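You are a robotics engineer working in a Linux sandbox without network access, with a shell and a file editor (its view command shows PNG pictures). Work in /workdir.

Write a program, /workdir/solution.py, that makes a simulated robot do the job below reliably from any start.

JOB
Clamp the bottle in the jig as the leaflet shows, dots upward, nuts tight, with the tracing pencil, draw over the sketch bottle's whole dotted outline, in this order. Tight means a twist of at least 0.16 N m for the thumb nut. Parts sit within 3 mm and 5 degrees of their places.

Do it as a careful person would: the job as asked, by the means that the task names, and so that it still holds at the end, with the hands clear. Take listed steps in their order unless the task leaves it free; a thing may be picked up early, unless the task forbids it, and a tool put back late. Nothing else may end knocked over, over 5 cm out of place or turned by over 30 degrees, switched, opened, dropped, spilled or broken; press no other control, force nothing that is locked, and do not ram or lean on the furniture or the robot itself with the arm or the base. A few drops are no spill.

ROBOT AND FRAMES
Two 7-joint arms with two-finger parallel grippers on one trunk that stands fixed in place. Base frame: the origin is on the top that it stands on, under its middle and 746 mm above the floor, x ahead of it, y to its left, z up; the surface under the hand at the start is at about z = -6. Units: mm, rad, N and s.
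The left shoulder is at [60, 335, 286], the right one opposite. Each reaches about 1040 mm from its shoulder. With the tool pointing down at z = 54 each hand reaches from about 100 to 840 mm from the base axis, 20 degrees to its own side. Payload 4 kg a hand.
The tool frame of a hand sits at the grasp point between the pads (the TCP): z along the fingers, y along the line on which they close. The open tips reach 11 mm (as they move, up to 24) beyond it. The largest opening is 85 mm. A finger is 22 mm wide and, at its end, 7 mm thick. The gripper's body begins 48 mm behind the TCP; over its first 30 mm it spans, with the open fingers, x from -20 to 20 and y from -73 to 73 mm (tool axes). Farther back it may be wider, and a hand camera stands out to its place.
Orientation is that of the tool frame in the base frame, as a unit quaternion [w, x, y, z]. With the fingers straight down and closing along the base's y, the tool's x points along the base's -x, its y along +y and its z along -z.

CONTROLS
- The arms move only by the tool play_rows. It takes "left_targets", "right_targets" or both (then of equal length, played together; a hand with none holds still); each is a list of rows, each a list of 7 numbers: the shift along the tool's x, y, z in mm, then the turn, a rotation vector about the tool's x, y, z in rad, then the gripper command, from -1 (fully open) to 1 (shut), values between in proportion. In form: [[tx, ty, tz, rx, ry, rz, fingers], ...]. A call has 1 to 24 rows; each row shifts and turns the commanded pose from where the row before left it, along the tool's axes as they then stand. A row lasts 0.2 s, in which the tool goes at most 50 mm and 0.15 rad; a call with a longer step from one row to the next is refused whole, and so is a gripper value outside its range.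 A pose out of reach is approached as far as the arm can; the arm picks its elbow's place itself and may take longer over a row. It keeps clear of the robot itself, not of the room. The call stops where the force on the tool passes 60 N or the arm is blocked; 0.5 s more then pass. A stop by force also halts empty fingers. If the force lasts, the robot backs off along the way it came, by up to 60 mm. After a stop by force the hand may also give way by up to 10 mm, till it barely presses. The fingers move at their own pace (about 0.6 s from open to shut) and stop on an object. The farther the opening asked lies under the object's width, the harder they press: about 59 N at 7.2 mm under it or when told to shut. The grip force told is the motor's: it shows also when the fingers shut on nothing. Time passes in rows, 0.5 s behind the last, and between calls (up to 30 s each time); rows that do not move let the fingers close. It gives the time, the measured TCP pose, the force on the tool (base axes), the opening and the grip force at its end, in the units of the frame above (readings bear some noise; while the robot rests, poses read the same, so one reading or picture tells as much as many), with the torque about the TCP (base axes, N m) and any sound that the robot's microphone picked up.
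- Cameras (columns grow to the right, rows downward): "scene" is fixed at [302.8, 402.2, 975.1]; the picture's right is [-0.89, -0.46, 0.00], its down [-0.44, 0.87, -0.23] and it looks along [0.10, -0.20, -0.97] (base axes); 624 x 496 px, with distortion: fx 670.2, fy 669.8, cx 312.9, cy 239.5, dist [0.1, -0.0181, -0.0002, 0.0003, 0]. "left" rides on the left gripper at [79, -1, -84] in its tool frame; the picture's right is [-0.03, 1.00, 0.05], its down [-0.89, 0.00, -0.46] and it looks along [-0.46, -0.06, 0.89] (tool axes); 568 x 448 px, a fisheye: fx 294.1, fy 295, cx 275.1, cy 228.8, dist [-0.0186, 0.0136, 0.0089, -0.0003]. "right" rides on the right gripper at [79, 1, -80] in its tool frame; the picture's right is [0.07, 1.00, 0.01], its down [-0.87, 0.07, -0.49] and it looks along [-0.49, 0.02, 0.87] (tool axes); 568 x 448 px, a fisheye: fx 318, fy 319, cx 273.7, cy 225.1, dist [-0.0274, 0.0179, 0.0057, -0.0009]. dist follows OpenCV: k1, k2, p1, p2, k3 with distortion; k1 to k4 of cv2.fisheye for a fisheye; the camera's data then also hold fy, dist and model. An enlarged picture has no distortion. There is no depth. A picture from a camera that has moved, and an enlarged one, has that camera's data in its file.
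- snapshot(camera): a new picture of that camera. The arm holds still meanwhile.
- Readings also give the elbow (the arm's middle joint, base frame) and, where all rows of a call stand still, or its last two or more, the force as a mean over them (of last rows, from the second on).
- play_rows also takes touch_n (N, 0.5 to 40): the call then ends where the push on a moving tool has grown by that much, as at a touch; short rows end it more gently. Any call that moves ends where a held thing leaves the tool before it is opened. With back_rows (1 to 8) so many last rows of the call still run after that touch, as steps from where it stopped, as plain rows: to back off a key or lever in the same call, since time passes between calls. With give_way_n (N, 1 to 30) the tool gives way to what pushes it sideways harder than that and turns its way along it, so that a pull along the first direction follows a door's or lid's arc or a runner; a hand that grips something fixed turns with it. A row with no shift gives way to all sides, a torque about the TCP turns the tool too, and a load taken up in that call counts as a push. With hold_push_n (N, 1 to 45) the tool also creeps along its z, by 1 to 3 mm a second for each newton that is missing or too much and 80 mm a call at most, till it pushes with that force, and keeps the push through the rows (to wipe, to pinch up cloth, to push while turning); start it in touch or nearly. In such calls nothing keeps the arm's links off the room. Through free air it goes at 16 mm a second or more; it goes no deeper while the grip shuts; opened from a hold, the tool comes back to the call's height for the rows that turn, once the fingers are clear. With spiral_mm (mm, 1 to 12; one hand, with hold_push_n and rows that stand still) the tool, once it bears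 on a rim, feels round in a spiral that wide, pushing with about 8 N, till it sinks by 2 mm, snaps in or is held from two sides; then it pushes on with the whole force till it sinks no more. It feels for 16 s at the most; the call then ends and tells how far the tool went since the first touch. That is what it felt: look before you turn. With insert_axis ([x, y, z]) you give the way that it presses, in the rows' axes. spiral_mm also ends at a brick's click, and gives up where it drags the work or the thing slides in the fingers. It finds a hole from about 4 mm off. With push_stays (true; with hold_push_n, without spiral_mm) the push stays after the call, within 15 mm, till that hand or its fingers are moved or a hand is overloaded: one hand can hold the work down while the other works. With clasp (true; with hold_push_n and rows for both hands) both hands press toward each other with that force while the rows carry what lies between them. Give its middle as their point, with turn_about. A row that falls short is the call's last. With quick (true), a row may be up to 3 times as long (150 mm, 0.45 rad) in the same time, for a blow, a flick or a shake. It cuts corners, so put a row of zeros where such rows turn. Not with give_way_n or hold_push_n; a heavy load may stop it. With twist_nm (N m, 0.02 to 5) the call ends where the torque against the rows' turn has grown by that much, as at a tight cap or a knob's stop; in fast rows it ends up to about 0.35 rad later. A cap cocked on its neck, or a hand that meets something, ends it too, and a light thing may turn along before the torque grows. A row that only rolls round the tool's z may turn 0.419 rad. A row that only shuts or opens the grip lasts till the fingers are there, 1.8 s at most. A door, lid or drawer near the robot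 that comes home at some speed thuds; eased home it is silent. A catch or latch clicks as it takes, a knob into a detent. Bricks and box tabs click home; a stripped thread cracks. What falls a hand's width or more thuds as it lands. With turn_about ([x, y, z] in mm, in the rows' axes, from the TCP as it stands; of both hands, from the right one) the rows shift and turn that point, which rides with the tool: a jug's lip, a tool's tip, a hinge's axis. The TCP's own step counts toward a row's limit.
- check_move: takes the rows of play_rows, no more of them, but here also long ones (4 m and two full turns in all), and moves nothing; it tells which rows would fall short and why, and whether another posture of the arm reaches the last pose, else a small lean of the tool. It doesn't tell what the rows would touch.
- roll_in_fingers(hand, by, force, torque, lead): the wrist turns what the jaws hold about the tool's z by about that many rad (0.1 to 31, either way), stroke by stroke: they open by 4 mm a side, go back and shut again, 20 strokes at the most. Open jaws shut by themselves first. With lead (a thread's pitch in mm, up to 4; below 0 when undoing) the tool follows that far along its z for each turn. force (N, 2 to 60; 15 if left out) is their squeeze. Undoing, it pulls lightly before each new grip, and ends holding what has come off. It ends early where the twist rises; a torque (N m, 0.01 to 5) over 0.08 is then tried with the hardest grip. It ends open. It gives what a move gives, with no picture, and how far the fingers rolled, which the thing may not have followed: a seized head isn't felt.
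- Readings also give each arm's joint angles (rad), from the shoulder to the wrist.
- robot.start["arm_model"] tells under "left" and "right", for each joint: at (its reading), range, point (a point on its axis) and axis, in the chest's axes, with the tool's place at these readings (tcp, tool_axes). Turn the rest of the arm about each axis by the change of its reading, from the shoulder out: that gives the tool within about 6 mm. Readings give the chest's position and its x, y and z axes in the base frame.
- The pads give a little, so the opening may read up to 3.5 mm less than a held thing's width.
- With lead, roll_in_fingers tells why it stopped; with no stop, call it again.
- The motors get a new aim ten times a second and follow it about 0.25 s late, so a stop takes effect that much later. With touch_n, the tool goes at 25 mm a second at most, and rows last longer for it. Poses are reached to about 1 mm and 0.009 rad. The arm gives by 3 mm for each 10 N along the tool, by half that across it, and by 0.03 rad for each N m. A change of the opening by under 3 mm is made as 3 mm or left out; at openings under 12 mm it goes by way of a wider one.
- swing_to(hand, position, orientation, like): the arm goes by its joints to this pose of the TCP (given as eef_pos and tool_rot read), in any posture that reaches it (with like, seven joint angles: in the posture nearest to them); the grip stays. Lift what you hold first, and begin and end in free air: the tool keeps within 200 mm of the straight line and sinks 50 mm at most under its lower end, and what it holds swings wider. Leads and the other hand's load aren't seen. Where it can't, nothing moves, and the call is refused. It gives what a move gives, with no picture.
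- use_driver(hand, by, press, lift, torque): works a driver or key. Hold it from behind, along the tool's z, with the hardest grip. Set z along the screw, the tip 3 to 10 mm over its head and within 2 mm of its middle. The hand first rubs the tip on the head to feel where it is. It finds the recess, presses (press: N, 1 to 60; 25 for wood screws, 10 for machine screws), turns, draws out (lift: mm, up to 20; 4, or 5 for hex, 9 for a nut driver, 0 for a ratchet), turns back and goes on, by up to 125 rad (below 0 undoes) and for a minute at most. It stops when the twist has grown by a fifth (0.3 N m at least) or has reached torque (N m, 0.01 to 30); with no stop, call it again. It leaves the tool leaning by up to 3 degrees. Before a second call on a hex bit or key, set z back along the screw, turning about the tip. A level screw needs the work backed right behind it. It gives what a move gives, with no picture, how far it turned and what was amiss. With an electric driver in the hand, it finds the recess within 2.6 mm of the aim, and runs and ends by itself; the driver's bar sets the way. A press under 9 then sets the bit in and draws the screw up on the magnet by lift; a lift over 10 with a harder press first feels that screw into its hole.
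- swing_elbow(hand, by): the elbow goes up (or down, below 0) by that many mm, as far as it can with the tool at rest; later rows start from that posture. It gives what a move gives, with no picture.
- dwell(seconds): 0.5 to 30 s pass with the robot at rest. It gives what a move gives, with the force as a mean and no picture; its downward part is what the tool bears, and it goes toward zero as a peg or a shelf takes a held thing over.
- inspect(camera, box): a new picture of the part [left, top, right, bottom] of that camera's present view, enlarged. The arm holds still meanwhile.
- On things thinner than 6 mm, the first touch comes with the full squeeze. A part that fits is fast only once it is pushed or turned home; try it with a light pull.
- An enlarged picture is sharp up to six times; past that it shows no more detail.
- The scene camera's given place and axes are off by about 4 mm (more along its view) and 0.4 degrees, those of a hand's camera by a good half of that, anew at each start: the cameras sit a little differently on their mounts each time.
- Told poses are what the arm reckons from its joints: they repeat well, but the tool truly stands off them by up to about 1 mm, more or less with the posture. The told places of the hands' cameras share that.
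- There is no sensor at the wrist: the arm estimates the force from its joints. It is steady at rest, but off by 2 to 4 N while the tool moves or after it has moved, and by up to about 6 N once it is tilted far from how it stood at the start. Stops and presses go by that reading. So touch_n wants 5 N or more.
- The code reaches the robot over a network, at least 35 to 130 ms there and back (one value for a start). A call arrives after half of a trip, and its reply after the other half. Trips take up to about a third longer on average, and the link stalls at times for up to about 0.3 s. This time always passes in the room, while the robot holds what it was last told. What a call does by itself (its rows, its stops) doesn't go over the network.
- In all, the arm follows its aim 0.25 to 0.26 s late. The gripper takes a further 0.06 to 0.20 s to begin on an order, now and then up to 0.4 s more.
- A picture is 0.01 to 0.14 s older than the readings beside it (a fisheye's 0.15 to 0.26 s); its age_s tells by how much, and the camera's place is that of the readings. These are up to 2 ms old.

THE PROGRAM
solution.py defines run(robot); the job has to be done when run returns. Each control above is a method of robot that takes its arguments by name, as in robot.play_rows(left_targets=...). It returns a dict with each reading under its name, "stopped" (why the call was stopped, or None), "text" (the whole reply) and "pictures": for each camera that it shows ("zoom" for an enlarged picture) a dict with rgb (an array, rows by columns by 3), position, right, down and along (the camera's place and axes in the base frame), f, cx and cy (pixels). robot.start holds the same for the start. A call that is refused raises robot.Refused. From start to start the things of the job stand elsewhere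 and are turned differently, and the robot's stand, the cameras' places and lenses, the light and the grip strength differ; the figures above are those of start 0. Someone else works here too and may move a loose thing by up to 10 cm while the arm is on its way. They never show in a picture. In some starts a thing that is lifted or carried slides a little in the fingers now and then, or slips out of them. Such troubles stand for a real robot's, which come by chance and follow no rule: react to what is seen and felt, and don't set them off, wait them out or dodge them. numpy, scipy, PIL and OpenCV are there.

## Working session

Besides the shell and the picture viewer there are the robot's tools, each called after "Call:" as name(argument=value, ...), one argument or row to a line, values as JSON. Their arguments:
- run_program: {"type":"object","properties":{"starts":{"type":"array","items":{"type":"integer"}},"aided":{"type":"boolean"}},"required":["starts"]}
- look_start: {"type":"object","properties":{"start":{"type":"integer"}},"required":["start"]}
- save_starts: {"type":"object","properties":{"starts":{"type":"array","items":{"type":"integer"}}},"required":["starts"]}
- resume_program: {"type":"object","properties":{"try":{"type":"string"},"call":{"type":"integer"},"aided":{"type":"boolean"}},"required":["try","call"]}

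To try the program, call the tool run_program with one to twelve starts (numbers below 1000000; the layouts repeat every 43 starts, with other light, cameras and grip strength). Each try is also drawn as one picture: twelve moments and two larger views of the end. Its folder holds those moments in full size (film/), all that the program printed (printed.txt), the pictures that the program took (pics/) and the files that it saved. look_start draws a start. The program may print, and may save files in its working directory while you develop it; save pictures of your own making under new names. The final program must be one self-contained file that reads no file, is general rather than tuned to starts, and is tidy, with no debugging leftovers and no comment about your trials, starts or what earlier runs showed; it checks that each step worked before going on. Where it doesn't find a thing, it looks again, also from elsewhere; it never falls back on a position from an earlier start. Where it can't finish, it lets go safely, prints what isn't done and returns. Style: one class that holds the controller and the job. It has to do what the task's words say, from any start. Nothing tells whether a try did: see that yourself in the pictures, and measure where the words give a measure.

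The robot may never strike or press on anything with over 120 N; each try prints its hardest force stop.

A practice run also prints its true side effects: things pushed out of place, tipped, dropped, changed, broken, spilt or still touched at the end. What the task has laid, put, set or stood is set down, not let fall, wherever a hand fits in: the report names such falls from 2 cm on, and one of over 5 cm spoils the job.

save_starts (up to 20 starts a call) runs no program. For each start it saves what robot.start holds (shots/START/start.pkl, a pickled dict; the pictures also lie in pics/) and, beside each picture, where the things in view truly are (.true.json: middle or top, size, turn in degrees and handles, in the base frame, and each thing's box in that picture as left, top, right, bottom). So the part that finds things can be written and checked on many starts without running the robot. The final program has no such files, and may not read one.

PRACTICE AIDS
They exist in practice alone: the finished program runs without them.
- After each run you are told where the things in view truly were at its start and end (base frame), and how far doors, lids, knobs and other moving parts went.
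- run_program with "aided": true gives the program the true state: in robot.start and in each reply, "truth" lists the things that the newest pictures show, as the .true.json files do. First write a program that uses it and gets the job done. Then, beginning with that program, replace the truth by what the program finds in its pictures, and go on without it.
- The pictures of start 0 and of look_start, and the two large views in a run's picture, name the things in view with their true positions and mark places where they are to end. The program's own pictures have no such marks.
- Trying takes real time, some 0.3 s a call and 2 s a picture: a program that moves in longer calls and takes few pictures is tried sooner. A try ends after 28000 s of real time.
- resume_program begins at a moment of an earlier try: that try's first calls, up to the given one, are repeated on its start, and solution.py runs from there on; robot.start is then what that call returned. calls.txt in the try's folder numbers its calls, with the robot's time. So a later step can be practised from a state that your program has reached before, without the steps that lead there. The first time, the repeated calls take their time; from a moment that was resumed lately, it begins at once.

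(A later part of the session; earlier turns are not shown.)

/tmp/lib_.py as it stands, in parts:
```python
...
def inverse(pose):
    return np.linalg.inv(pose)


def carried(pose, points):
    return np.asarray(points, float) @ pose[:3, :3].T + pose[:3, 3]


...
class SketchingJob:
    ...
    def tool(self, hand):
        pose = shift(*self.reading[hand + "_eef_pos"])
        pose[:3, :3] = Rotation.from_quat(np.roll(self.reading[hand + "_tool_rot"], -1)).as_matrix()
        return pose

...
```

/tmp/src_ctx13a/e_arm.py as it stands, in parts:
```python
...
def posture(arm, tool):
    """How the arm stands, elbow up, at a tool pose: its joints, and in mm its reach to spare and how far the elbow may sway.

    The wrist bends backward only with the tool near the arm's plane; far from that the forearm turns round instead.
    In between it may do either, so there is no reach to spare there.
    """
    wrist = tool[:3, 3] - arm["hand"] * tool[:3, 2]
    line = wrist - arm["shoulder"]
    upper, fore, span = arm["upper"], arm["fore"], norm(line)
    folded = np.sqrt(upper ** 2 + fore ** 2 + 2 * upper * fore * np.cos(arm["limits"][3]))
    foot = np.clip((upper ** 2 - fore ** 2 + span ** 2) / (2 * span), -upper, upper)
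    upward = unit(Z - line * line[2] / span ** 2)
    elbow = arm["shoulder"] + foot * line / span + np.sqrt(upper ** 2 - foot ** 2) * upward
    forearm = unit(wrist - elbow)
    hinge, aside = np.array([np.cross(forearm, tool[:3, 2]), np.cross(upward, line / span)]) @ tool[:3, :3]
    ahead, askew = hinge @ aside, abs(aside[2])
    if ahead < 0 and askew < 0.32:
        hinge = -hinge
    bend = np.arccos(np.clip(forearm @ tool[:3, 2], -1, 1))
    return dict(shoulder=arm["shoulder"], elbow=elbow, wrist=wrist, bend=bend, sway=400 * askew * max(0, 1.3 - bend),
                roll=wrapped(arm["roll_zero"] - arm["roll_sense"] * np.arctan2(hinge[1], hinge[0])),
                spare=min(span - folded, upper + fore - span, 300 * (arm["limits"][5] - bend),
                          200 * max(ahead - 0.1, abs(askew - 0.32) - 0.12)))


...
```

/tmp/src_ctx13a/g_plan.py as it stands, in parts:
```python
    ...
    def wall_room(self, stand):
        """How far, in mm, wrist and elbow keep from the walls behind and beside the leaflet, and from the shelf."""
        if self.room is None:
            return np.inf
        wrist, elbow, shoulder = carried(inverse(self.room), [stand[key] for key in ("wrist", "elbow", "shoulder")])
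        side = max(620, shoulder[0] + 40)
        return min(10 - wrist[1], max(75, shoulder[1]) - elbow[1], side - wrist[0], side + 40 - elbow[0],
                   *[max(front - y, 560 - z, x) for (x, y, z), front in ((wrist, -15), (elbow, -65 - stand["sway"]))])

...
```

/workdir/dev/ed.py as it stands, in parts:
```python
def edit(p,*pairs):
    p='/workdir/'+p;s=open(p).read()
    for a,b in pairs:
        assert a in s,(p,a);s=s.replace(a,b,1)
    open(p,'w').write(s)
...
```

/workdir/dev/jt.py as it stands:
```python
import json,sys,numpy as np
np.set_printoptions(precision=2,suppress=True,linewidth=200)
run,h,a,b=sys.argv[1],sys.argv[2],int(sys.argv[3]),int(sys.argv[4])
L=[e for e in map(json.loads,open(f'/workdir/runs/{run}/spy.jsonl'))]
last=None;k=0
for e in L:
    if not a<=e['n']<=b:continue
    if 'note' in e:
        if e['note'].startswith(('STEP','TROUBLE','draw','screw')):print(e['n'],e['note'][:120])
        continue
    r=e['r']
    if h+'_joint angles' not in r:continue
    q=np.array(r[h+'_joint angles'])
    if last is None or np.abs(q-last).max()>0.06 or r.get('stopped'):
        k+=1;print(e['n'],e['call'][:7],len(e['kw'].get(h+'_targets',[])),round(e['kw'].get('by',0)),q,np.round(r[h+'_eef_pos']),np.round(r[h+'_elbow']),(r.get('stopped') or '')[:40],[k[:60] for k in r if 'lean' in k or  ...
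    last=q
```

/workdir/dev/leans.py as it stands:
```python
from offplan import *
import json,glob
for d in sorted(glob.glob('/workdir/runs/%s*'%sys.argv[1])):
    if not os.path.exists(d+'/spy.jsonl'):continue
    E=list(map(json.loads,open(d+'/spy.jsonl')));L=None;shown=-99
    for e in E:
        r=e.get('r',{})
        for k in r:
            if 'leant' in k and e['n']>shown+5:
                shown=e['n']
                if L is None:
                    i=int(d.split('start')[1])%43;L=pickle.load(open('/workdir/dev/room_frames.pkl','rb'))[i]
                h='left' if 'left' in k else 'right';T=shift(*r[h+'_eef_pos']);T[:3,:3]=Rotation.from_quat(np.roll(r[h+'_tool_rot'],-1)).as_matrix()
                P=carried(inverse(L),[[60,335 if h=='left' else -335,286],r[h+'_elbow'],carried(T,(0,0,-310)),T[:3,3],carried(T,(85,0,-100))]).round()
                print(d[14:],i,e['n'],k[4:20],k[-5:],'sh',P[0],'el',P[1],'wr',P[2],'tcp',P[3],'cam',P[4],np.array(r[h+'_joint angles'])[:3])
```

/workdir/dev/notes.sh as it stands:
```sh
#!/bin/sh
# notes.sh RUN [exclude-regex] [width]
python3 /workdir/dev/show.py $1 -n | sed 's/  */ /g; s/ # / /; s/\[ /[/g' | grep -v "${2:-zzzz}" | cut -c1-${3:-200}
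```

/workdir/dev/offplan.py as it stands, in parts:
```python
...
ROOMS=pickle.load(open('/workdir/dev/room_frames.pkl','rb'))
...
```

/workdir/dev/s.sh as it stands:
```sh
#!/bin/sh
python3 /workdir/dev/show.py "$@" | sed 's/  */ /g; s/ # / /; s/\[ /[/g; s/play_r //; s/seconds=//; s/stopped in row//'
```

```bash
cd /workdir/dev && export OMP_NUM_THREADS=1 && sed -i "s/if 'leant' in k and e\['n'\]>shown+5:/if ('leant' in k or k=='stopped' and r[k] and 'its limit' in r[k]) and e['n']>shown+3:/; s/h='left' if 'left' in k else/k=k if 'leant' in k else '    force '+r[k][18:23]+r[k].split('limit at')[1][:5];h='left' if 'left' in k else/" leans.py && python3 leans.py '04[0-9]' | cut -c1-200; python3 jt.py 045_start425 left 622 640 | cut -c1-140;  python3 jt.py 045_start425 left 984 992 | cut -c1-140; ./s.sh 045_start425 982 992 | cut -c1-200
```

```text
041_start355 11 967 left upper arm l  81 N sh [-619.  -71.  289.] el [-392.   39.  627.] wr [-252. -139.  409.] tcp [-105. -265.  167.] cam [-162. -301.  280.] [ 0.36  0.65 -0.88]
041_start355 11 988 left upper arm l  30 N sh [-619.  -71.  289.] el [-466.   42.  665.] wr [-278. -141.  492.] tcp [-200. -207.  199.] cam [-175. -248.  321.] [ 0.18  0.48 -1.1 ]
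043_start374 30 210 left upper arm l  22 N sh [-609. -102.  286.] el [-695.    7.  681.] wr [-580. -276.  760.] tcp [-582. -275.  450.] cam [-569. -359.  549.] [ 1.62 -0.34 -0.3 ]
043_start383 39 236 left wrist leant  51 N sh [-562. -152.  288.] el [-539. -219.  703.] wr [-756.    3.  651.] tcp [-757.    6.  341.] cam [-823.   59.  442.] [-1.09 -0.17  0.44]
043_start398 11 810 left upper arm l  37 N sh [-619.  -71.  289.] el [-434.   52.  647.] wr [-309. -135.  427.] tcp [-136. -284.  218.] cam [-221. -310.  315.] [ 0.23  0.56 -1.04]
045_start406 19 35 left wrist leant  25 N sh [-619. -155.  288.] el [-751. -199.  684.] wr [-512.    3.  708.] tcp [-533.   38.  401.] cam [-466.   86.  503.] [ 0.48 -0.35  0.4 ]
045_start406 19 1270 left wrist leant  34 N sh [-619. -155.  288.] el [-520. -220.  693.] wr [-770.  -29.  678.] tcp [-783.  -22.  368.] cam [-856.   11.  472.] [-1.8  -0.27 -0.11]
045_start406 19 1291 left wrist leant  37 N sh [-619. -155.  288.] el [-542. -328.  666.] wr [-643.  -36.  724.] tcp [-680.   32.  424.] cam [-588.   40.  518.] [-1.2  -0.45 -0.09]
045_start417 30 205 force left  64 N  64 N sh [-609. -102.  286.] el [-542. -269.  668.] wr [-667.    5.  757.] tcp [-794.   21.  474.] cam [-780.   95.  582.] [-1.2  -0.43  0.05]
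045_start425 38 635 force left  68 N  68 N sh [-620. -109.  290.] el [-590. -285.  672.] wr [-643.   12.  758.] tcp [-777.   15.  479.] cam [-753.   97.  579.] [-0.97 -0.43  0.01]
045_start425 38 716 force left  65 N  65 N sh [-620. -109.  290.] el [-605. -306.  663.] wr [-633.   -7.  758.] tcp [-774.   11.  483.] cam [-729.   90.  578.] [-0.87 -0.48  0.03]
045_start425 38 720 force left  61 N  61 N sh [-620. -109.  290.] el [-602. -306.  664.] wr [-638.   -6.  751.] tcp [-788.   20.  481.] cam [-745.   95.  579.] [-0.89 -0.48  0.04]
045_start425 38 747 force left  80 N  80 N sh [-620. -109.  290.] el [-623. -350.  637.] wr [-615.  -70.  781.] tcp [-755.   12.  517.] cam [-704.   67.  624.] [-0.78 -0.6   0.  ]
045_start425 38 1055 force left  68 N  68 N sh [-620. -109.  290.] el [-682. -346.  634.] wr [-589.  -78.  771.] tcp [-742.   19.  519.] cam [-685.   68.  627.] [-0.54 -0.61 -0.05]
045_start425 38 1089 force left  66 N  66 N sh [-620. -109.  290.] el [-689. -332.  642.] wr [-567.  -63.  751.] tcp [-718.   10.  490.] cam [-652.   69.  587.] [-0.49 -0.58 -0.1 ]
622 swing_e 0 41 [ 0.41 -0.34  0.13  1.7   0.36  2.05  0.26] [170. 405. 462.] [-64. 391. 683.]  ['left hand out of reach, approached as far 
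623 play_ro 2 0 [ 0.16 -0.39  0.13  1.69  0.46  2.05  0.29] [140. 458. 478.] [-96. 361. 676.]  []
625 play_ro 2 0 [ 0.01 -0.44  0.15  1.68  0.56  2.05  0.26] [ 99. 496. 494.] [-118.  336.  667.]  []
627 play_ro 2 0 [-0.25 -0.45  0.12  1.7   0.57  1.95  0.19] [ 83. 514. 490.] [-117.  291.  666.]  []
629 play_ro 2 0 [-0.33 -0.45  0.12  1.72  0.59  1.92  0.01] [ 70. 524. 486.] [-112.  276.  666.]  []
631 play_ro 3 0 [-0.43 -0.45  0.13  1.75  0.6   1.87 -0.16] [ 54. 532. 480.] [-106.  260.  666.]  []
633 play_ro 3 0 [-0.52 -0.44  0.17  1.75  0.59  1.84 -0.32] [ 36. 538. 474.] [-97. 246. 667.]  []
634 swing_e 0 43 [-1.02 -0.42 -0.03  1.74  0.47  1.7  -0.07] [ 36. 539. 474.] [-35. 186. 670.]  ['left hand out of reach, approached as far 
635 play_ro 2 0 [-0.97 -0.43  0.01  1.72  0.45  1.72  0.04] [ 37. 534. 475.] [-43. 189. 668.] stopped in row 2 (left hand): the force  []
984 play_ro 0 0 [ 0.64  1.05 -0.2   0.88 -0.26  1.2  -1.52] [ 479. -200.  107.] [355. 115. 496.]  []
988 play_ro 4 0 [ 0.65  1.05 -0.19  0.87 -0.25  1.22 -1.53] [ 477. -197.  108.] [353. 113. 495.] stopped in row 4 (left hand): the held t []
989 play_ro 2 0 [ 0.64  1.03 -0.18  0.83 -0.25  1.29 -1.54] [ 483. -191.  136.] [351. 119. 504.]  []
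991 play_ro 2 0 [ 0.63  1.01 -0.18  0.77 -0.25  1.36 -1.55] [ 490. -185.  164.] [350. 124. 511.]  []
982 r t1257.0 [373.6,-263.9,108.9] F[0.9,0.1,-0.4] o23.2/97 {'stops so far': '4, the hardest at 80 N'}
983 r t1257.8 [373.6,-263.8,108.9] F[0.4,0.4,-0.1] o23.2/98 {'stops so far': '4, the hardest at 80 N'}
984 r t1258.5 [373.6,-263.7,108.9] F[0.5,0.6,0.0] o23.2/98 {'stops so far': '4, the hardest at 80 N'}
984 twists [0.07 0.04 0.16 -0.08 0.11 0.29 0.11 0.07 -0.05 0.11 0.29 -0.17 -0.09 -0.04 0.09 0.02 0. 0.32 0.09 0.1 -0.31 0.25 0.07 -0.16 0.04 -0.02 -0.1 0.01 0.04 0.4 0.1 0.07 -0.1
 0.25 0.17 0.01 -0.07 0.12 0.02 0.17 0.13 0.25 0.26 0.37 0.21 0.55]
984 tight 0.34751867465389696
985 r t1259.7 [373.4,-264.7,109.1] F[0.5,1.8,0.4] o36.0/0 {'stops so far': '4, the hardest at 80 N'}
986 r t1260.7 [373.0,-264.2,129.2] F[-0.1,-0.3,-0.1] o36.0/0 {'stops so far': '4, the hardest at 80 N'}
987 r t1261.8 [373.0,-264.4,129.5] F[0.8,0.6,-1.1] o36.0/0 {'stops so far': '4, the hardest at 80 N'}
988 l t1263.2 [477.0,-197.0,107.9] F[-1.8,1.8,2.9] o0.0/0 STOP: 4 (left hand): the held thing left the tool; the commanded pose is now the measured one {'stops so far': '4, the hardest at 80 N', 'stop
989 l t1264.3 [483.1,-190.7,135.7] F[-1.5,1.6,-0.9] o0.0/0 {'stops so far': '4, the hardest at 80 N'}
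990 swing_ l by=43.295617578485746 t1265.1 [483.2,-190.7,135.8] F[-1.6,1.6,-0.9] o0.0/0 {'left hand out of reach, approached as far as the arm can': 'row 1', 'stops so far': '4, the hardest at 80 N'}
991 l t1266.8 [489.5,-184.8,164.5] F[-1.9,0.7,-0.3] o0.0/0 {'stops so far': '4, the hardest at 80 N'}
992 swing_ l by=43.070882274328824 t1267.7 [489.5,-184.6,164.4] F[-1.9,0.6,-0.3] o0.0/0 {'left hand out of reach, approached as far as the arm can': 'row 1', 'stops so far': '4, the hardest at 80 N'}
```

View /workdir/runs/045_start425/film.png

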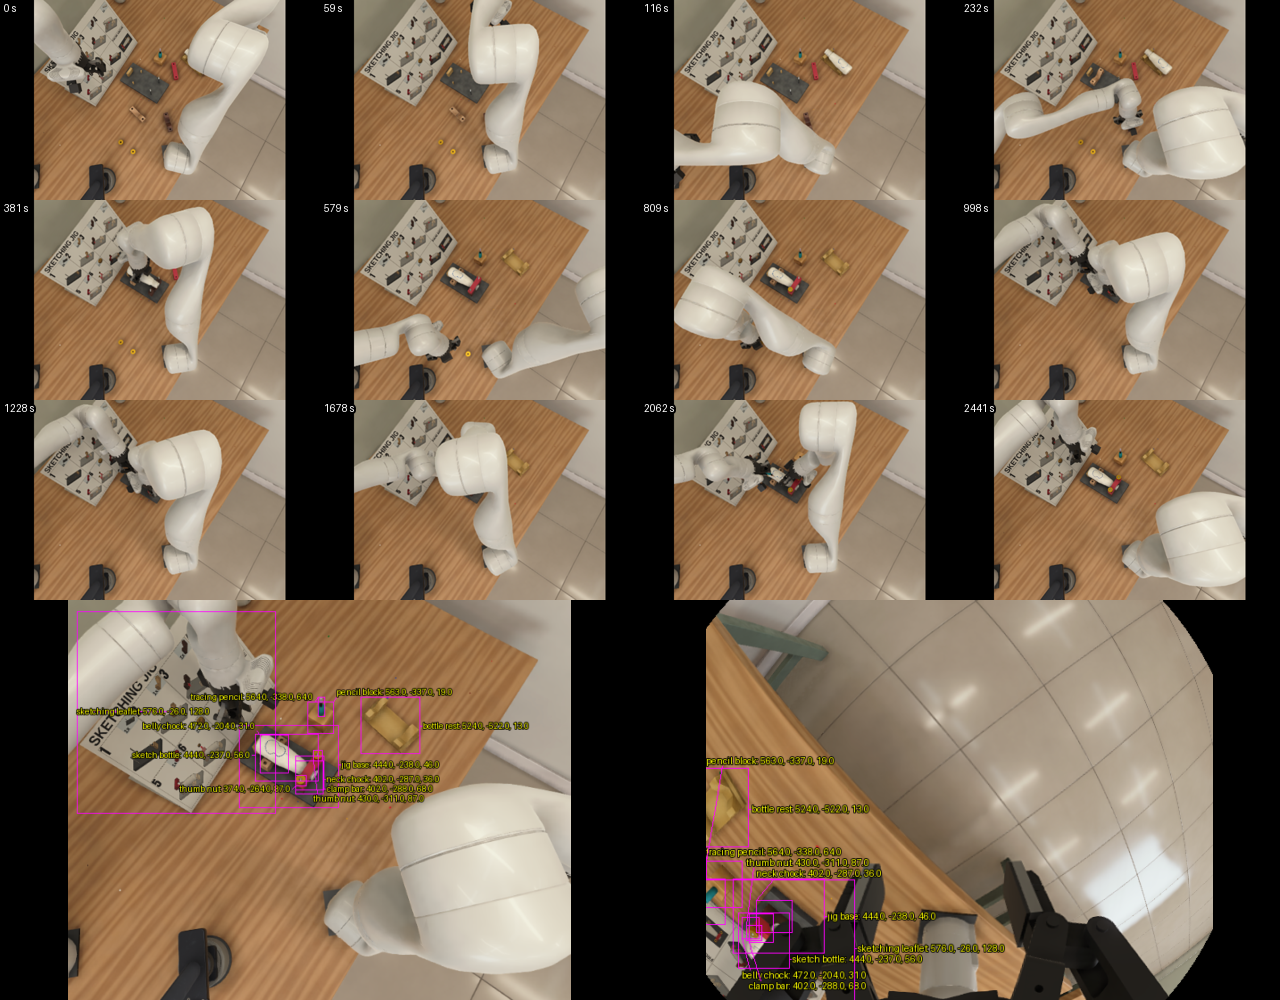

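```bash
cd /workdir/dev && export OMP_NUM_THREADS=1 && python3 - <<'E'
from ed import *
edit('src/g_plan.py',('''        """How far, in mm, wrist and elbow keep from the walls behind and beside the leaflet, and from the shelf."""''','''        """How far, in mm, an arm keeps from the walls behind and beside the leaflet, and from the shelf."""'''),
('''        wrist, elbow, shoulder = carried(inverse(self.room), [stand[key] for key in ("wrist", "elbow", "shoulder")])
''','''        camera, wrist, elbow, shoulder = carried(inverse(self.room), [stand[key] for key in ("camera", "wrist", "elbow", "shoulder")])
        fronts = ((camera, 15), (wrist, -60), (elbow, -65 - stand["sway"]))
'''),
('''*[max(front - y, 560 - z, x) for (x, y, z), front in ((wrist, -15), (elbow, -65 - stand["sway"]))])''','''*[max(front - y, 560 - z, x) for (x, y, z), front in fronts])'''))
edit('src/e_arm.py',('''    return dict(shoulder=arm["shoulder"], elbow=elbow, wrist=wrist, bend=bend, sway=400 * askew * max(0, 1.3 - bend),
''','''    return dict(shoulder=arm["shoulder"], elbow=elbow, wrist=wrist, camera=tool[:3] @ (85, 0, -150, 1),
                bend=bend, sway=400 * askew * max(0, 1.3 - bend),
'''))
E
python3 - <<'E'
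from offplan import *
print([(i,int(carried(inverse(ROOMS[i]),(60,335,0))[1])) for i in range(43) if carried(inverse(ROOMS[i]),(60,335,0))[1]>-300])
E
timeout 570 python3 kin.py 0 4 11 19 22 25 29 30 33 35 38 39 | cut -c1-260;  grep -E "^(4|11|19|22|25|29|30|33|35|38|39)/" /tmp/kin0_b.txt | cut -c1-100
```

```text
[(4, -194), (8, -203), (10, -205), (11, -70), (17, -223), (19, -155), (22, -88), (24, -185), (25, -158), (27, -144), (29, 27), (30, -101), (33, -137), (35, -102), (38, -109), (39, -151), (40, -158)]
4/0 sim 785 cpu 114 l23/9/B l23/9/B l13 true 99 worst 4 relay first thumb nut -inf shift jig base 212
11/0 sim 760 cpu 47 r2/9/B l5/9/B l-47 PRESS true 99 worst 2 
19/0 sim 916 cpu 113 r18/5/B r4/9/B r-7 true (7, 'tight', 'grip_nut', '[ 20 -70 -69]', '[-62 -21 -86]') worst -10 
22/0 sim 732 cpu 44 r7/9/B r28/9/B r4 true 99 worst 1 
25/0 sim 793 cpu 101 l16/9/B r17/9/B l-9 true 11 worst -18 
29/0 sim 867 cpu 81 l8/9/B l23/9/B r-47 PAST PRESS true 13 worst -11 REACH(findifinding the kit roll)
30/0 sim 781 cpu 101 l0/5/P r6/9/B r1 true 14 worst -7 
33/0 sim 759 cpu 85 l23/9/B l23/9/B r1 true 9 worst -7 
35/0 sim 843 cpu 83 r12/5/B r22/9/B r4 true 11 worst -2 
38/0 sim 831 cpu 106 r14/5/B r24/9/B l-44 PRESS true 99 worst 4 
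39/0 sim 779 cpu 127 r4/9/B r24/9/B r-2 true 13 worst -4 
4/0 sim 792 cpu 29 l23/9/B l23/9/B l13 true 99 worst 4 relay first thumb nut -inf shift jig base 212
11/0 sim 763 cpu 38 r2/9/B l5/9/B l-47 PRESS true 99 worst 2 
19/0 sim 1113 cpu 101 r18/5/B r4/9/B PAST r-7 PAST true (7, 'tight', 'grip_nut', '[ 20 -70 -69]', '[
22/0 sim 729 cpu 40 r7/9/B r28/9/B r4 true 99 worst 1 
25/0 sim 846 cpu 37 l16/9/B r17/9/B l-9 true 11 worst -18 
29/0 sim 867 cpu 62 l8/9/B l23/9/B r-47 PAST PRESS true 13 worst -11 REACH(findifinding the kit roll
30/0 sim 787 cpu 242 l0/5/P r6/9/B r1 true 14 worst -7 
33/0 sim 762 cpu 130 l23/9/B l23/9/B r1 true 9 worst -7 
35/0 sim 863 cpu 115 r12/5/B r22/9/B r4 true 11 worst -2 
38/0 sim 898 cpu 140 r14/5/B PAST r24/9/B l-44 PRESS true 99 worst 4 
39/0 sim 964 cpu 113 r4/9/B r24/9/B r-2 PAST true 13 worst -4 
```

```bash
cd /workdir/dev && export OMP_NUM_THREADS=1; (nohup sh -c 'python3 kin.py 1 4 8 10 11 17 19 22 24 25 27 29 30 33 35 38 39 40 > /tmp/kin1_c.txt 2>&1' >/dev/null 2>&1 &); grep -lE "out of place|side effect" ../runs/*/*.txt | head; for s in 416 418 420 425 426 441; do echo "== $s"; ./notes.sh 045_start$s "try|trace|register|tip|skin|marks|touch" 130 | grep -B3 -A2 -E "TROUBLE the (fingers|second|first)|TROUBLE some|no clear" | head -32; done
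```

```text
== 416
85 plan neck chock 11.0 left 20
113 sight neck chock 0.9 [1.29 0.35 0.31] [0. -0. 0.18]
115 sight neck chock 0.92 [-0. 0.02 -0.08] [0. 0. 0.01]
124 TROUBLE the fingers missed the neck chock
125 saved trouble1.pkl
127 STEP fitting the neck chock 152
--
1036 tight 0.20332409546085742
1064 STEP tracing the outline 1355
1065 saved tra.pkl
1077 TROUBLE there is no clear way for the right hand
1078 saved trouble2.pkl
1079 STEP tracing the outline 1378
== 418
573 sight jig base 0.89 [1.9 0.13 0.21] [-0. -0. 0.12]
575 sight jig base 0.87 [-0.01 0.02 0.13] [-0. -0. 0.02]
576 nut 0.8204080980257341 [-65. -36.98 94.67]
576 TROUBLE the second thumb nut doesn't sit in its place
577 saved trouble1.pkl
578 STEP fitting the second thumb nut 649
== 420
139 plan neck chock 30.0 right 20
151 sight neck chock 0.91 [-0.46 -0.3 -1.15] [-0. -0. 0.07]
153 sight neck chock 0.89 [0.02 0.07 0.06] [0. -0. 0.02]
162 TROUBLE the fingers missed the neck chock
163 saved trouble1.pkl
165 STEP fitting the neck chock 195
== 425
386 sight first thumb nut 0.99 [-1.7 -0.39 -0. ] [0. -0. -0.]
388 sight first thumb nut 0.99 [-0.04 -0.02 -0. ] [0. -0. 0.]
398 plan first thumb nut 30.0 left 0
404 TROUBLE the first thumb nut slipped out of the fingers
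405 saved trouble1.pkl
407 STEP fitting the first thumb nut 516
--
436 plan first thumb nut 19.5 left 20
452 sight first thumb nut 0.99 [-1.09 -0.44 0. ] [0. -0. 0.]
454 sight first thumb nut 0.99 [-0.03 0.07 0. ] [0. -0. -0.]
466 TROUBLE the fingers missed the first thumb nut
467 saved trouble2.pkl
469 STEP fitting the first thumb nut 579
== 426
133 plan neck chock 27.0 left 20
147 sight neck chock 0.95 [-0.08 0.69 -1.14] [0. -0. 0.01]
149 sight neck chock 0.95 [-0.02 -0.01 0.01] [0. -0. 0.]
152 TROUBLE something is in the way of the neck chock
153 saved trouble1.pkl
155 STEP fitting the neck chock 159
== 441
372 plan first thumb nut 30.0 right 20
382 sight first thumb nut 1.0 [-2.25 -2.1 -0. ] [0. -0. -0.]
384 sight first thumb nut 1.0 [-0.04 0.06 0. ] [0. -0. -0.]
393 TROUBLE the fingers missed the first thumb nut
394 saved trouble1.pkl
396 STEP fitting the first thumb nut 465
```

```bash
cd /workdir/dev && python3 - <<'E'
import json,re
for s in (406,409,416,417,418,420,425,426,429,432,434,441):
    E=[e for e in map(json.loads,open(f'/workdir/runs/045_start{s}/spy.jsonl'))]
    for e in E:
        n=e.get('note','')
        if n.startswith('run down'):rd=n[8:14]+n[-2:]
        if n.startswith('twists'):
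            v=re.findall(r'-?\d+\.\d*',n);g=[x['r'].get('left_finger_force',0)+x['r'].get('right_finger_force',0) for x in E if x['n']==e['n'] and 'r' in x]
            print(s,rd,'n',len(v),'grip',g,' '.join(v[-14:]))
E
for s in 416 420 426 441; do ./notes.sh 045_start$s "trace|register|tip|skin|marks|touch" 130 | grep -A9 -E "TROUBLE the fingers|TROUBLE some" | grep -E "try|sight" | head -2; done
```

```text
406  0.926 0 n 44 grip [95.5] -0.16 -0.03 0.01 0.09 0.1 0.08 0.05 0.19 -0.2 -0.13 0.29 0.13 0.31 0.48
406  0.951 0 n 47 grip [94.8] 0.12 -0. 0.13 0.01 0.06 -0.17 0.05 0.01 -0.18 0.33 0.1 0.31 0.31 0.44
409  0.918 0 n 47 grip [91.7] 0.1 0.07 -0.06 0.17 0.05 -0.14 -0.09 0.12 0.19 0.24 0.07 0.14 0.59 0.59
409  0.877 0 n 45 grip [91.2] -0.13 -0.28 0. 0.02 0.25 0.01 -0.04 -0.23 0.04 0.01 0. 0.62 0.43 0.18
416  0.905 0 n 47 grip [67.0] 0.13 0.02 -0.02 -0.03 0.11 0.11 -0.04 0.08 0.08 0.22 0.22 0.22 0.45 0.43
416  0.891 0 n 54 grip [66.5] -0.13 -0.21 0.07 0.33 0.32 0.17 0.15 0.17 0.21 0.14 0.37 0.34 0.11 0.04
417  1.059 0 n 44 grip [159.60000000000002] 0.08 0.11 0.03 0.07 0.21 0.12 0.29 0.09 0.05 0.07 -0.05 0.16 0.54 0.58
417  1.007 0 n 46 grip [167.1] 0.13 0.04 0. 0.08 0.04 0.2 0.02 0.02 0.06 0.03 0.2 0.36 0.49 0.49
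418  0.986 0 n 45 grip [164.8] -0.01 0.01 0.15 0.14 -0.02 0.04 0. -0.02 0.23 0.06 0.37 0.32 -0.04 0.54
418  0.940 0 n 43 grip [164.3] 0.12 0.04 -0.03 -0.03 0.12 -0.14 0.01 -0.15 0.11 -0.04 0.09 0.29 0.39 0.52
420  0.970 0 n 52 grip [129.0] 0.07 0.27 0.23 -0.19 0.3 0.4 0.28 0.13 0.05 0.08 0.11 0.17 0.28 0.68
420  0.892 0 n 47 grip [129.4] -0.11 0.04 0.14 -0.04 0.1 0.01 -0.06 -0.05 0.22 0.21 0.25 0.23 0.25 0.46
425  0.890 0 n 46 grip [185.2] -0.1 0.25 0.17 0.01 -0.07 0.12 0.02 0.17 0.13 0.25 0.26 0.37 0.21 0.55
425  0.976 0 n 44 grip [100.1] -0.05 0.25 -0.05 -0.03 -0.21 -0.21 0.02 0.02 0.17 0.06 0.07 0.32 0.57 0.62
426  0.887 0 n 44 grip [91.8] -0.08 0.17 0.07 0.3 0.09 0.06 0. 0.14 0.13 0.26 0.27 0.12 0.39 0.49
426  0.899 0 n 47 grip [91.2] -0.07 0.05 0.07 0.04 0.14 0.02 0.11 0.08 0.22 0.11 0.27 0.34 0.19 0.54
429  0.895 0 n 46 grip [93.8] 0.15 0.15 0.13 0.1 -0.04 -0.06 -0.07 -0.24 0.03 -0.18 0.31 0.14 0.49 0.69
429  0.933 0 n 45 grip [93.80000000000001] 0.04 0.08 0.04 -0.07 0.03 -0.01 0.02 0.06 -0.07 -0.03 0.29 0.04 0.54 0.38
432  0.952 0 n 47 grip [158.2] -0.1 0.04 -0.06 0. 0.08 0.05 -0.04 0.26 0.27 0.08 0.24 0.27 0.32 0.4
432  0.944 0 n 45 grip [147.6] 0. 0.03 0.01 0.02 0.13 -0.09 0.06 0.14 0.11 0.07 0.19 0.41 0.44 0.4
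434  0.865 0 n 44 grip [98.1] 0.16 -0.03 -0.05 0.06 0.18 0.04 -0.04 -0.11 -0.03 0.14 0.3 0.03 0.45 0.42
434  0.854 0 n 45 grip [97.3] 0.07 -0.07 0.04 0.05 0.03 -0.05 -0.05 -0.07 -0.05 -0.21 0.28 0.37 0.43 0.54
441  1.003 0 n 47 grip [165.8] 0.07 0.06 -0.11 0.08 0.03 0.14 -0.16 0.04 -0.03 -0.08 -0.17 0.38 0.4 0.78
441  0.963 0 n 45 grip [163.8] 0.18 0.03 0.01 -0. 0.13 -0.16 0.1 0.11 0.07 -0.11 0.05 0.23 0.43 0.64
154 sight neck chock 0.0 [6.19 10.64 2.71] [0. 0. 5.09]
187 try neck chock 0.9 392 [119.35 -138.7 -7.8 ] [0. -0. 1.] pics/217_zoom.png
210 sight neck chock 0.0 [-6.73 -3.14 -1.32] [-0. -0. 2.23]
217 try neck chock 0.85 367 [219.59 -120.78 -7.18] [-0. -0. 1.] pics/246_zoom.png
176 sight neck chock 0.0 [-2.54 11.49 -2.22] [0. 0. 5.14]
211 try neck chock 0.92 393 [172. -64.92 -2.76] [-0. -0. 1.] pics/241_zoom.png
403 sight first thumb nut 0.0 [6.24 9.1 0. ] [-0. 0. -0.]
422 try first thumb nut 0.98 135 [457.85 -191.39 -3. ] [0. 0. 1.] pics/463_zoom.png
```

```bash
cd /workdir/dev && grep -h "shift" /tmp/kin0_b.txt /tmp/kin2_b.txt | sed 's/true.*worst//' | cut -c1-260; grep -hE "\[[a-z]" /tmp/kin2_b.txt | grep -v shift | sed 's/true.*worst//' | cut -c1-260; grep -cE "FAIL|inf" /tmp/relay1_b.txt;  grep -E "FAIL|inf" /tmp/relay1_b.txt | cut -c1-200; cat /tmp/kin1_c.txt | sed 's/true.*worst//' | cut -c1-200; for r in ../runs/04[0135]_*; do n=$(grep -c '"shift jig' $r/spy.jsonl); [ $n -gt 0 ] && echo $r $n; done
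```

```text
4/0 sim 792 cpu 29 l23/9/B l23/9/B l13  4 relay first thumb nut -inf shift jig base 212
15/0 sim 980 cpu 61 r-17/5/P r-23/5/P r-3 PAST  -5 shift jig base 127 [tightsecond thumb nut: urn the second thumb nut]
31/0 sim 888 cpu 410 r-11/5/B PAST r-12/5/P l15  -4 shift jig base 136 [tightsecond thumb nut: urn the second thumb nut]
40/0 sim 994 cpu 85 r13/5/B l17/9/B r-44 PRESS  (-3, 'fitting the ', 'trunk', 'mount>bring_over>feel>move') relay tracing pencil -inf shift jig base 137
4/2 sim 777 cpu 29 l23/9/B l23/9/B l13  4 relay first thumb nut -inf shift jig base 169
15/2 sim 982 cpu 170 r-23/5/P PAST r-26/5/B l-7  -5 relay neck chock 23 r>U[ 309 -178] shift jig base 107 [tightsecond thumb nut: urn the second thumb nut]
31/2 sim 896 cpu 252 r-11/5/B PAST r-12/5/P l15  -4 shift jig base 136 [tightsecond thumb nut: urn the second thumb nut]
1
17/1 second E [ 57 -50] cpu 13 w 11 R -inf shift jig base 123 R -inf shift jig base 191 R -inf shift jig base 226 R -inf FAIL
4/1 sim 727 cpu 80 l23/9/B l23/9/B l10  -1 
8/1 sim 832 cpu 68 r8/9/B l23/9/B r-17  -5 
10/1 sim 938 cpu 56 r17/9/B l18/9/B r-44 PRESS  (-4, 'fitting the ', 'trunk', 'travel>travel>drive>advance') 
11/1 sim 818 cpu 78 r2/9/B l12/9/B l-47 PRESS  (-2, 'fitting the ', 'trunk', 'attempt>mount>bring_over>move') relay tracing pencil -inf shift jig base 101
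17/1 sim 817 cpu 44 l22/9/B r19/9/B r-1  (-7, 'putting the ', 'trunk', 'travel>travel>drive>advance') relay clamp bar 16 l>U[ 284 -159]
../runs/043_start375 1
../runs/045_start418 1
```

```bash
cd /workdir && cat src/a_geometry.py; sed -n 1,200p src/b_shapes.py; sed -n 230,272p src/b_shapes.py
```

```text
"""Builds the sketching jig, clamps the bottle in it and traces the bottle's dotted outline.

Lengths are in mm and angles in rad. A pose is a 4 x 4 matrix in the base frame.
"""
import itertools
from contextlib import contextmanager, suppress
from functools import lru_cache, partial

import cv2
import numpy as np
from scipy import ndimage
from scipy.optimize import least_squares
from scipy.sparse.csgraph import connected_components
from scipy.spatial import ConvexHull, cKDTree
from scipy.spatial.distance import cdist
from scipy.spatial.transform import Rotation

HANDS = ("left", "right")
X, Y, Z = np.eye(3)


def other(hand):
    return HANDS[hand == "left"]


# ---------------------------------------------------------------- poses and cameras

def shift(x=0.0, y=0.0, z=0.0):
    pose = np.eye(4)
    pose[:3, 3] = x, y, z
    return pose


def turn(vector):
    pose = np.eye(4)
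    pose[:3, :3] = Rotation.from_rotvec(vector).as_matrix()
    return pose


def flat_pose(x, y, z, yaw):
    return shift(x, y, z) @ turn(yaw * Z)


def pointing_down(x, y, z, yaw):
    """A tool pose with the fingers down and the camera's side toward yaw."""
    return flat_pose(x, y, z, yaw) @ turn(np.pi * X)


def wrapped(angle):
    return (angle + np.pi) % (2 * np.pi) - np.pi


def inverse(pose):
    return np.linalg.inv(pose)


def carried(pose, points):
    return np.asarray(points, float) @ pose[:3, :3].T + pose[:3, 3]


def yaw_of(pose):
    return np.arctan2(pose[1, 0], pose[0, 0])


def level(pose):
    """The frame at a pose's place that has its yaw and no tilt."""
    return flat_pose(*pose[:3, 3], yaw_of(pose))


def grid(*lines):
    return np.array(list(itertools.product(*lines)), float)


def rotation_vector(pose):
    return Rotation.from_matrix(pose[:3, :3]).as_rotvec()


def gap(a, b):
    """Distance and angle between two poses."""
    return norm(a[:3, 3] - b[:3, 3]), norm(rotation_vector(inverse(a) @ b))


def norm(v):
    return np.linalg.norm(v, axis=-1)


def unit(v):
    return v / (norm(v)[..., None] + 1e-12)


def nudged(pose, frame, twist):
    """The pose after a shift and a turn given in the axes, and about the origin, of frame."""
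    return frame @ shift(*twist[:3]) @ turn(twist[3:]) @ inverse(frame) @ pose


def told_camera_pose(picture):
    pose = shift(*picture["position"])
    axes = np.column_stack([picture["right"], picture["down"], picture["along"]])
    pose[:3, :3] = Rotation.from_matrix(axes).as_matrix()
    return pose


def project(view, points):
    """Pixels of base-frame points in a view (a picture that carries its camera's pose)."""
    p = (points - view["pose"][:3, 3]) @ view["pose"][:3, :3]
    k = view.get("dist")
    if view.get("model") == "fisheye":
        r = norm(p[..., :2]) + 1e-9
        t = np.minimum(np.arctan2(r, p[..., 2]), 1.6)
        t2 = t * t
        xy = p[..., :2] * (t * (1 + t2 * (k[0] + t2 * (k[1] + t2 * (k[2] + t2 * k[3])))) / r)[..., None]
    else:
        xy = np.clip(p[..., :2] / np.maximum(p[..., 2:], 1e-3), -20, 20)
        if k is not None:
            r2 = np.minimum((xy * xy).sum(-1, keepdims=True), 1.5)
            xy = xy * (1 + r2 * (k[0] + r2 * (k[1] + r2 * k[4])))
    return xy * [view["f"], view.get("fy", view["f"])] + [view["cx"], view["cy"]]


def in_picture(view, pixels, margin=2):
    height, width = view["rgb"].shape[:2]
    return ((pixels > margin) & (pixels < [width - 1 - margin, height - 1 - margin])).all(-1)


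def sight_lines(view, pixels):
    """Unit rays through pixels of an undistorted view."""
    xy = (np.asarray(pixels, float) - [view["cx"], view["cy"]]) / view["f"]
    return unit(np.concatenate([xy, np.ones_like(xy[..., :1])], -1)) @ view["pose"][:3, :3].T


def sample(image, pixels):
    pixels = pixels.astype(np.float32)
    return cv2.remap(image, pixels[..., 0], pixels[..., 1], cv2.INTER_LINEAR, borderMode=cv2.BORDER_REPLICATE)


def tones(view, blur):
    """The smoothed logarithm of a view's colours, in which contrast doesn't depend on the light."""
    blur = round(float(2 ** (round(2 * np.log2(max(blur, 0.7))) / 2)), 2)
    store = view.setdefault("tones", {})
    if blur not in store:
        store[blur] = np.log(cv2.GaussianBlur(view["rgb"].astype(np.float32), (0, 0), blur) + 30)
    return store[blur]


# ---------------------------------------------------------------- shapes of the kit and of the hand
# A shape has sampled edges, round surfaces whose silhouette depends on the eye, and convex solids.
# Its frame lies under its middle, with x along its length.

JIG, BELLY_CHOCK, NECK_CHOCK, BAR = "jig base", "belly chock", "neck chock", "clamp bar"
BOTTLE, REST, PENCIL, PENCIL_BLOCK = "sketch bottle", "bottle rest", "tracing pencil", "pencil block"
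NUTS, LEAFLET = ("first thumb nut", "second thumb nut"), "leaflet"
NUT_SIDES = dict(zip(NUTS, (1, -1)))
KIT = (JIG, BOTTLE, PENCIL, BAR, NECK_CHOCK, BELLY_CHOCK, *NUTS)
ROUND = (*NUTS, PENCIL, PENCIL_BLOCK)
HOLDERS = {BOTTLE: REST, PENCIL: PENCIL_BLOCK}
# The ranges of log(red / green), log(green / blue) and log(brightness / the table's brightness).
TINTS = {
    JIG: [(-0.2, 0.25), (-0.2, 0.3), (-1.4, -0.05)],
    BOTTLE: [(-0.15, 0.27), (-0.15, 0.3), (-0.05, 1.2)],
    PENCIL: [(-3.0, -0.25), (-0.5, 0.6), (-1.4, 0.5)],
    BAR: [(0.5, 2.5), (-0.7, 1.2), (-0.45, 1.0)],
    NECK_CHOCK: [(0.15, 0.72), (0.0, 0.8), (-1.5, -0.15)],
    BELLY_CHOCK: [(0.08, 0.52), (0.17, 0.8), (-0.45, 0.8)],
    PENCIL_BLOCK: [(-0.1, 0.65), (0.1, 1.2), (-0.7, 0.8)],
    **dict.fromkeys(NUTS, [(0.0, 0.62), (0.45, 3.0), (-0.7, 0.9)]),
}

HOLE_OFFSET = 37.0
PLATE_END, PLATE_SIDE, PLATE_TOP, PEG_TOP, STUD_TOP = 115.0, 60.0, 20.0, 42.2, 100.2
PEG_X, STUD_X, STOP_X = 44.0, -65.0, 83.5
NUT_HEIGHT, BLOCK_HEIGHT, PENCIL_IN_BLOCK, BOTTLE_IN_REST = 14.0, 46.0, 12.0, 38.5
BOTTLE_IN_JIG, BAR_IN_JIG, NUT_IN_JIG, THREAD_TOP = 60.5, 60.5, 84.3, 90.5
LEAD, TIGHT, HOLDING_PUSH, PENCIL_PIVOT = 1.0, 0.16, 22.0, 58.0
TUCKED, HANDY, LET_GO_HEIGHT = (170.0, 450.0), (380.0, 0.0), 7.0
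# The bottle's frame lies on its axis, with x toward its bottom and z toward the dots.
BOTTLE_NECK = [(-82.7, 0), (-82.7, 14.1), (-80.7, 14.8), (-76, 14.4), (-50, 14.9)]
BOTTLE_BODY = [(-50, 14.9), (-47, 17.7), (-42.5, 19.1), (-5, 23.9), (10, 26.2), (20, 26.2), (32, 25.9), (58, 25.9),
               (68, 26.2), (74, 25.9), (78.5, 24.5), (81.5, 19), (82, 14), (82, 0)]
FACETS, FACET_PHASE = 24, 0.34
# Spots in the jig's frame on which a hand may press, and the farthest points that the pencil's tip goes to.
BOTTLE_SPOTS = [(54, 0, 86.3), (75, 0, 86.3), (-28, 0, 81.5)]
PLATE_SPOTS = [(x, y, PLATE_TOP) for x in (92, -18, -96) for y in (-45, 45)]
DRAWING_BOUNDS = [(0, 0, 85), (63, 0, 85), (42, -22, 76), (42, 22, 76), (20, 0, 115)]
PAD_LENGTH, PAD_WIDTH, PAD_THICKNESS = 37.5, 22.0, 7.0
HAND_CORNERS = [(x, side * y, z) for x, y, z in ((102, 17, -76), (20, 70, -66), (-20, 70, -66), (-62, 21, -86))
                for side in (-1, 1)]


def hull(points):
    return np.unique(ConvexHull(np.asarray(points, float)).equations.round(5), axis=0)


def segment(a, b, spacing=1.5):
    a, b = np.asarray(a, float), np.asarray(b, float)
    count = int(np.clip(norm(b - a) / spacing, 2, 60))
    inset = min(1.5 / norm(b - a), 0.3)
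    points = a + np.outer(np.linspace(inset, 1 - inset, count), b - a)
    return np.hstack([points, np.tile(unit(b - a), (count, 1))])


def circle(centre, radius, count):
    angles = np.linspace(0, 2 * np.pi, count, endpoint=False)
    out = np.outer(np.cos(angles), X) + np.outer(np.sin(angles), Y)
    return np.hstack([centre + radius * out, np.cross(Z, out)])


def prism(profile, near, far, pieces=None, spacing=1.5):
    """A polygon in x and z, drawn out along y; pieces are its convex parts."""
    edges = []
    for (x0, z0), (x1, z1) in zip(profile, profile[1:] + profile[:1]):
        edges += [segment((x0, y, z0), (x1, y, z1), spacing) for y in (near, far)]
        edges.append(segment((x0, near, z0), (x0, far, z0), spacing))
    solids = [hull([(x, y, z) for x, z in piece for y in (near, far)]) for piece in pieces or [profile]]
    return dict(edges=edges, solids=solids)


def block(x0, x1, y0, y1, z0, z1, spacing=1.5):
    return prism([(x0, z0), (x1, z0), (x1, z1), (x0, z1)], y0, y1, spacing=spacing)


def lathe(frame, profile, spacing=1.5):
    """A round body along the z of frame; profile lists heights and radii, from bottom to top."""
    heights, radii = np.transpose(profile)
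    at = np.arange(heights[0] + spacing / 2, heights[-1], spacing)
    slope = (np.interp(at + 0.1, heights, radii) - np.interp(at - 0.1, heights, radii)) / 0.2
    creases = []
    for below, (height, radius), above in zip(profile, profile[1:], profile[2:]):
        ring = circle(height * Z, radius, max(12, int(2 * np.pi * radius / spacing)))
        out = np.cross(ring[:, 3:], Z)
        normals = [(height - below[0]) * out - (radius - below[1]) * Z, (above[0] - height) * out - (above[1] - radius) * Z]
        creases.append(np.stack([carried(frame, ring[:, :3]), *[v @ frame[:3, :3].T for v in (ring[:, 3:], *normals)]], 1))
    skin = np.vstack([circle(h * Z, r, 12)[:, :3] for h, r in profile])
    return dict(rounds=[(frame, at, np.interp(at, heights, radii), slope)], creases=creases,
                solids=[hull(carried(frame, skin))], skin=[carried(frame, skin)])


def rims(*circles):
    return dict(edges=[circle(*c) for c in circles])


def assemble(*pieces, radius=50.0, vague=0.25):
    """One shape of several pieces; vague is how closely, in mm, real edges follow it."""
    def joined(key):
        return [item for piece in pieces for item in piece.get(key, [])]

    edges = np.vstack([np.zeros((0, 6)), *joined("edges")])
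    return dict(edges=edges, creases=np.vstack([np.zeros((0, 4, 3)), *joined("creases")]), rounds=joined("rounds"),
                solids=joined("solids"), skin=np.vstack([edges[::3, :3], *joined("skin")]), radius=radius, vague=vague)


def notched_block(width, height, mouth, depth, bore, notch_up):
    """A chock or the clamp bar: a block with a V notch and a hole at each end."""
    floor, level = mouth - depth, height - depth
    half = [(46, 0), (46, height), (mouth, height), (floor, level)]
    profile = half + [(-x, z) for x, z in reversed(half)]
    pieces = [[(-46, 0), (46, 0), (46, level), (-46, level)], half + [(floor, 0)],
              [(-x, z) for x, z in half + [(floor, 0)]]]
    if not notch_up:
        profile, *pieces = [[(x, height - z) for x, z in p] for p in (profile, *pieces)]
    holes = rims(*[((x, 0, z), bore / 2, 30) for x in (-HOLE_OFFSET, HOLE_OFFSET) for z in (0, height)])
    pinches = [(axis, size, (x, 0, height / 2)) for axis, size in ((Y, width), (Z, height)) for x in (-35, 35)]
    return dict(assemble(prism(profile, -width / 2, width / 2, pieces), holes), pinches=pinches)


def pin_pair(x, top, radius):
    """The pegs or the studs, as pieces."""
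    profile = [(PLATE_TOP, radius), (top - 2, radius), (top, 0.68 * radius), (top, 0)]
    return [lathe(shift(x, y), profile, (top - PLATE_TOP) / 30) for y in (-HOLE_OFFSET, HOLE_OFFSET)] + [
        rims(*[((x, y, z), r, 20) for y in (-HOLE_OFFSET, HOLE_OFFSET) for z, r in profile[::2]])]


def jig_shape():
    return assemble(block(-PLATE_END, PLATE_END, -PLATE_SIDE, PLATE_SIDE, 4, PLATE_TOP - 0.8, 4),
                    block(STOP_X, 95.5, -20, 20, PLATE_TOP, 55.7),
                    *pin_pair(PEG_X, PEG_TOP, 4), *pin_pair(STUD_X, STUD_TOP, 3), radius=130.0)


def tip_reach(opening):
    """How far the finger tips reach beyond the TCP."""
    return np.sqrt(57.15 ** 2 - (opening / 2 - 5.2) ** 2) - 32.7


def tip_corners(opening):
    side = opening / 2 + PAD_THICKNESS
    return grid((-PAD_WIDTH / 2, PAD_WIDTH / 2), (-side, side), [tip_reach(opening)])


@lru_cache(maxsize=None)
def hand_solids(opening):
    """Convex parts of the hand in the tool frame: pads, fingers, links and palm, then what lies behind the lens."""
    tip, pad = tip_reach(opening), opening / 2

    def part(x0, x1, section):
        return hull([(x, y, z) for x in (x0, x1) for y, z in section])

    def pair(half, section):
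        return [part(-half, half, [(side * y, z) for y, z in section]) for side in (-1, 1)]

    def box(y0, y1, z0, z1):
        return list(itertools.product((y0, y1), (z0, z1)))

    return (pair(PAD_WIDTH / 2, box(pad, pad + PAD_THICKNESS, tip - PAD_LENGTH, tip))
            + pair(8, box(pad + PAD_THICKNESS, pad + 14.5, tip - 42, tip - 6))
            + pair(20, [(pad + 1, tip - 40), (pad + 8, tip - 37.5), (pad + 30, tip - 45), (pad + 34, tip - 53),
                        (70, tip - 92), (68, tip - 106), (35, -100), (6, -82)])
            + [part(-20, 20, [(-22, -48), (22, -48), (-43, -80), (43, -80)]),
               part(-38, 38, box(-43, 43, -160, -78)), part(-62, 0, box(-21, 21, -128, -86)),
               part(40, 102, box(-17, 17, -125, -76)), part(0, 82, box(-46, 46, -180, -136)),
               part(-44, 44, box(-44, 44, -350, -160))])


def pressing_holds(spots):
    """Ways to press on the spots with shut fingers. A hold is a cost, a tool pose in the jig's frame and a width."""
    holds = []
    for spot, lean, toward, spin in itertools.product(spots, (0, 0.4, 0.75, 1.05), np.arange(12) * np.pi / 6, np.arange(4) * np.pi / 2):
        tool = turn(toward * Z) @ turn(lean * Y) @ pointing_down(0, 0, 0, spin)
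        corners = carried(tool, tip_corners(0))
        if (lean or not spin) and spot[1] * tool[1, 2] < 14:
            holds.append((12 * lean ** 2, shift(*spot - corners[corners[:, 2] < corners[:, 2].min() + 1].mean(0)) @ tool, 0))
    return holds


def gripping_holds():
    """Ways to grip the bottle at either end of its outline, with the pads flat on its facets."""
    holds = []
    for x, lean, facet, spin in itertools.product((72, 0, -15), np.arange(0.15, 1.3, 0.15), range(-3, 3), (0, np.pi)):
        roll = (facet + FACET_PHASE) * 2 * np.pi / FACETS
        tool = (shift(x, 0, BOTTLE_IN_JIG) @ turn(roll * X) @ turn(np.sign(x - 30) * lean * Y)
                @ pointing_down(0, 0, tip_reach(2 * BELLY_RADIUS) - 12, spin))
        holds.append((6 * lean ** 2 + 15 * roll ** 2, tool, 2 * np.interp(x, *np.transpose(BOTTLE_BODY))))
    return holds


def pads_shape(front=10.0, tip=9.0, length=35.0, inner=44.8, outer=49.95):
    """The light strips on the open pads that the hand's camera looks at."""
    edges = []
    for y0, y1 in ((inner, outer), (-inner, -outer)):
        edges += [segment((front, y, tip - length), (front, y, tip - 6), 1.0) for y in (y0, y1)]
        edges += [segment((front, y0, z), (front, y1, z), 0.4) for z in (tip - length, tip)]
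    return assemble(dict(edges=edges), vague=0.15)


    return points[..., 1] < 130 * (np.abs(points[..., 0]) > 230)


def gripped(shape, width, tips, spins=2, offsets=(0,), rolls=(0,), leans=(0, 0.15, -0.15, 0.3, -0.3, 0.45, -0.45)):
    """A shape with the ways to take it: its width between the pads, and the height of the finger tips on it.

    A grip is a cost, which is least for a plain one, a tool pose in the shape's frame and a width.
    """
    grips = []
    for lean, roll, along, spin in itertools.product(leans, rolls, offsets, range(spins)):
        pose = (turn(roll * X) @ flat_pose(along, 0, tips + 0.4 * PAD_WIDTH * abs(lean), 2 * np.pi * spin / spins)
                @ turn(lean * Y) @ pointing_down(0, 0, tip_reach(width), 0))
        grips.append((40 * np.hypot(lean, roll) + 0.25 * abs(along - offsets[0]), pose, width))
    return dict(shape, width=width, grips=sorted(grips, key=lambda grip: grip[0]))


def nut_shape():
    return assemble(lathe(np.eye(4), [(4, 11.8), (NUT_HEIGHT, 11.8)]), lathe(np.eye(4), [(0, 7), (4, 7)]),
                    rims((NUT_HEIGHT * Z, 11.6, 70), (4 * Z, 11.7, 50), (NUT_HEIGHT * Z, 3.8, 40), (0 * Z, 6.9, 40), (0 * Z, 3.8, 30)),
                    radius=12.0)


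def pinched_round(shape, height):
    return dict(shape, pinches=[(axis, shape["width"], height * Z) for axis in circle(0 * Z, 1, 12)[:6, :3]])


SHAPES = {
    JIG: gripped(jig_shape(), 40, 32, offsets=(97,)),
    BELLY_CHOCK: gripped(notched_block(24, 30, 26.8, 21.7, 8.7, True), 24, 4, offsets=(0, -16, 16)),
    NECK_CHOCK: gripped(notched_block(22, 40, 21.5, 18, 6.8, True), 22, 13, offsets=(0, -16, 16)),
    BAR: gripped(notched_block(22, 24, 21.5, 17, 7.0, False), 22, 15, offsets=(0, -16, 16)),
    BOTTLE: gripped(assemble(*[lathe(turn(np.pi / 2 * Y), part) for part in (BOTTLE_NECK, BOTTLE_BODY)],
                             radius=85.0, vague=0.4), 52, -15, offsets=(12, 0), rolls=(0, -0.2, 0.2, -0.4, 0.4)),
    PENCIL: pinched_round(gripped(pencil_shape(), 17, 44, spins=16, leans=(0, 0.15, -0.15, 0.3, 0.45)), PENCIL_PIVOT),
    **dict.fromkeys(NUTS, pinched_round(gripped(nut_shape(), 24, 3.5, spins=16), 9)),
    PENCIL_BLOCK: pencil_block_shape(),
    REST: rest_shape(),
    LEAFLET: leaflet_shape(),
}


def middle_of(shape):
    return (shape["skin"].min(0) + shape["skin"].max(0)) / 2
```

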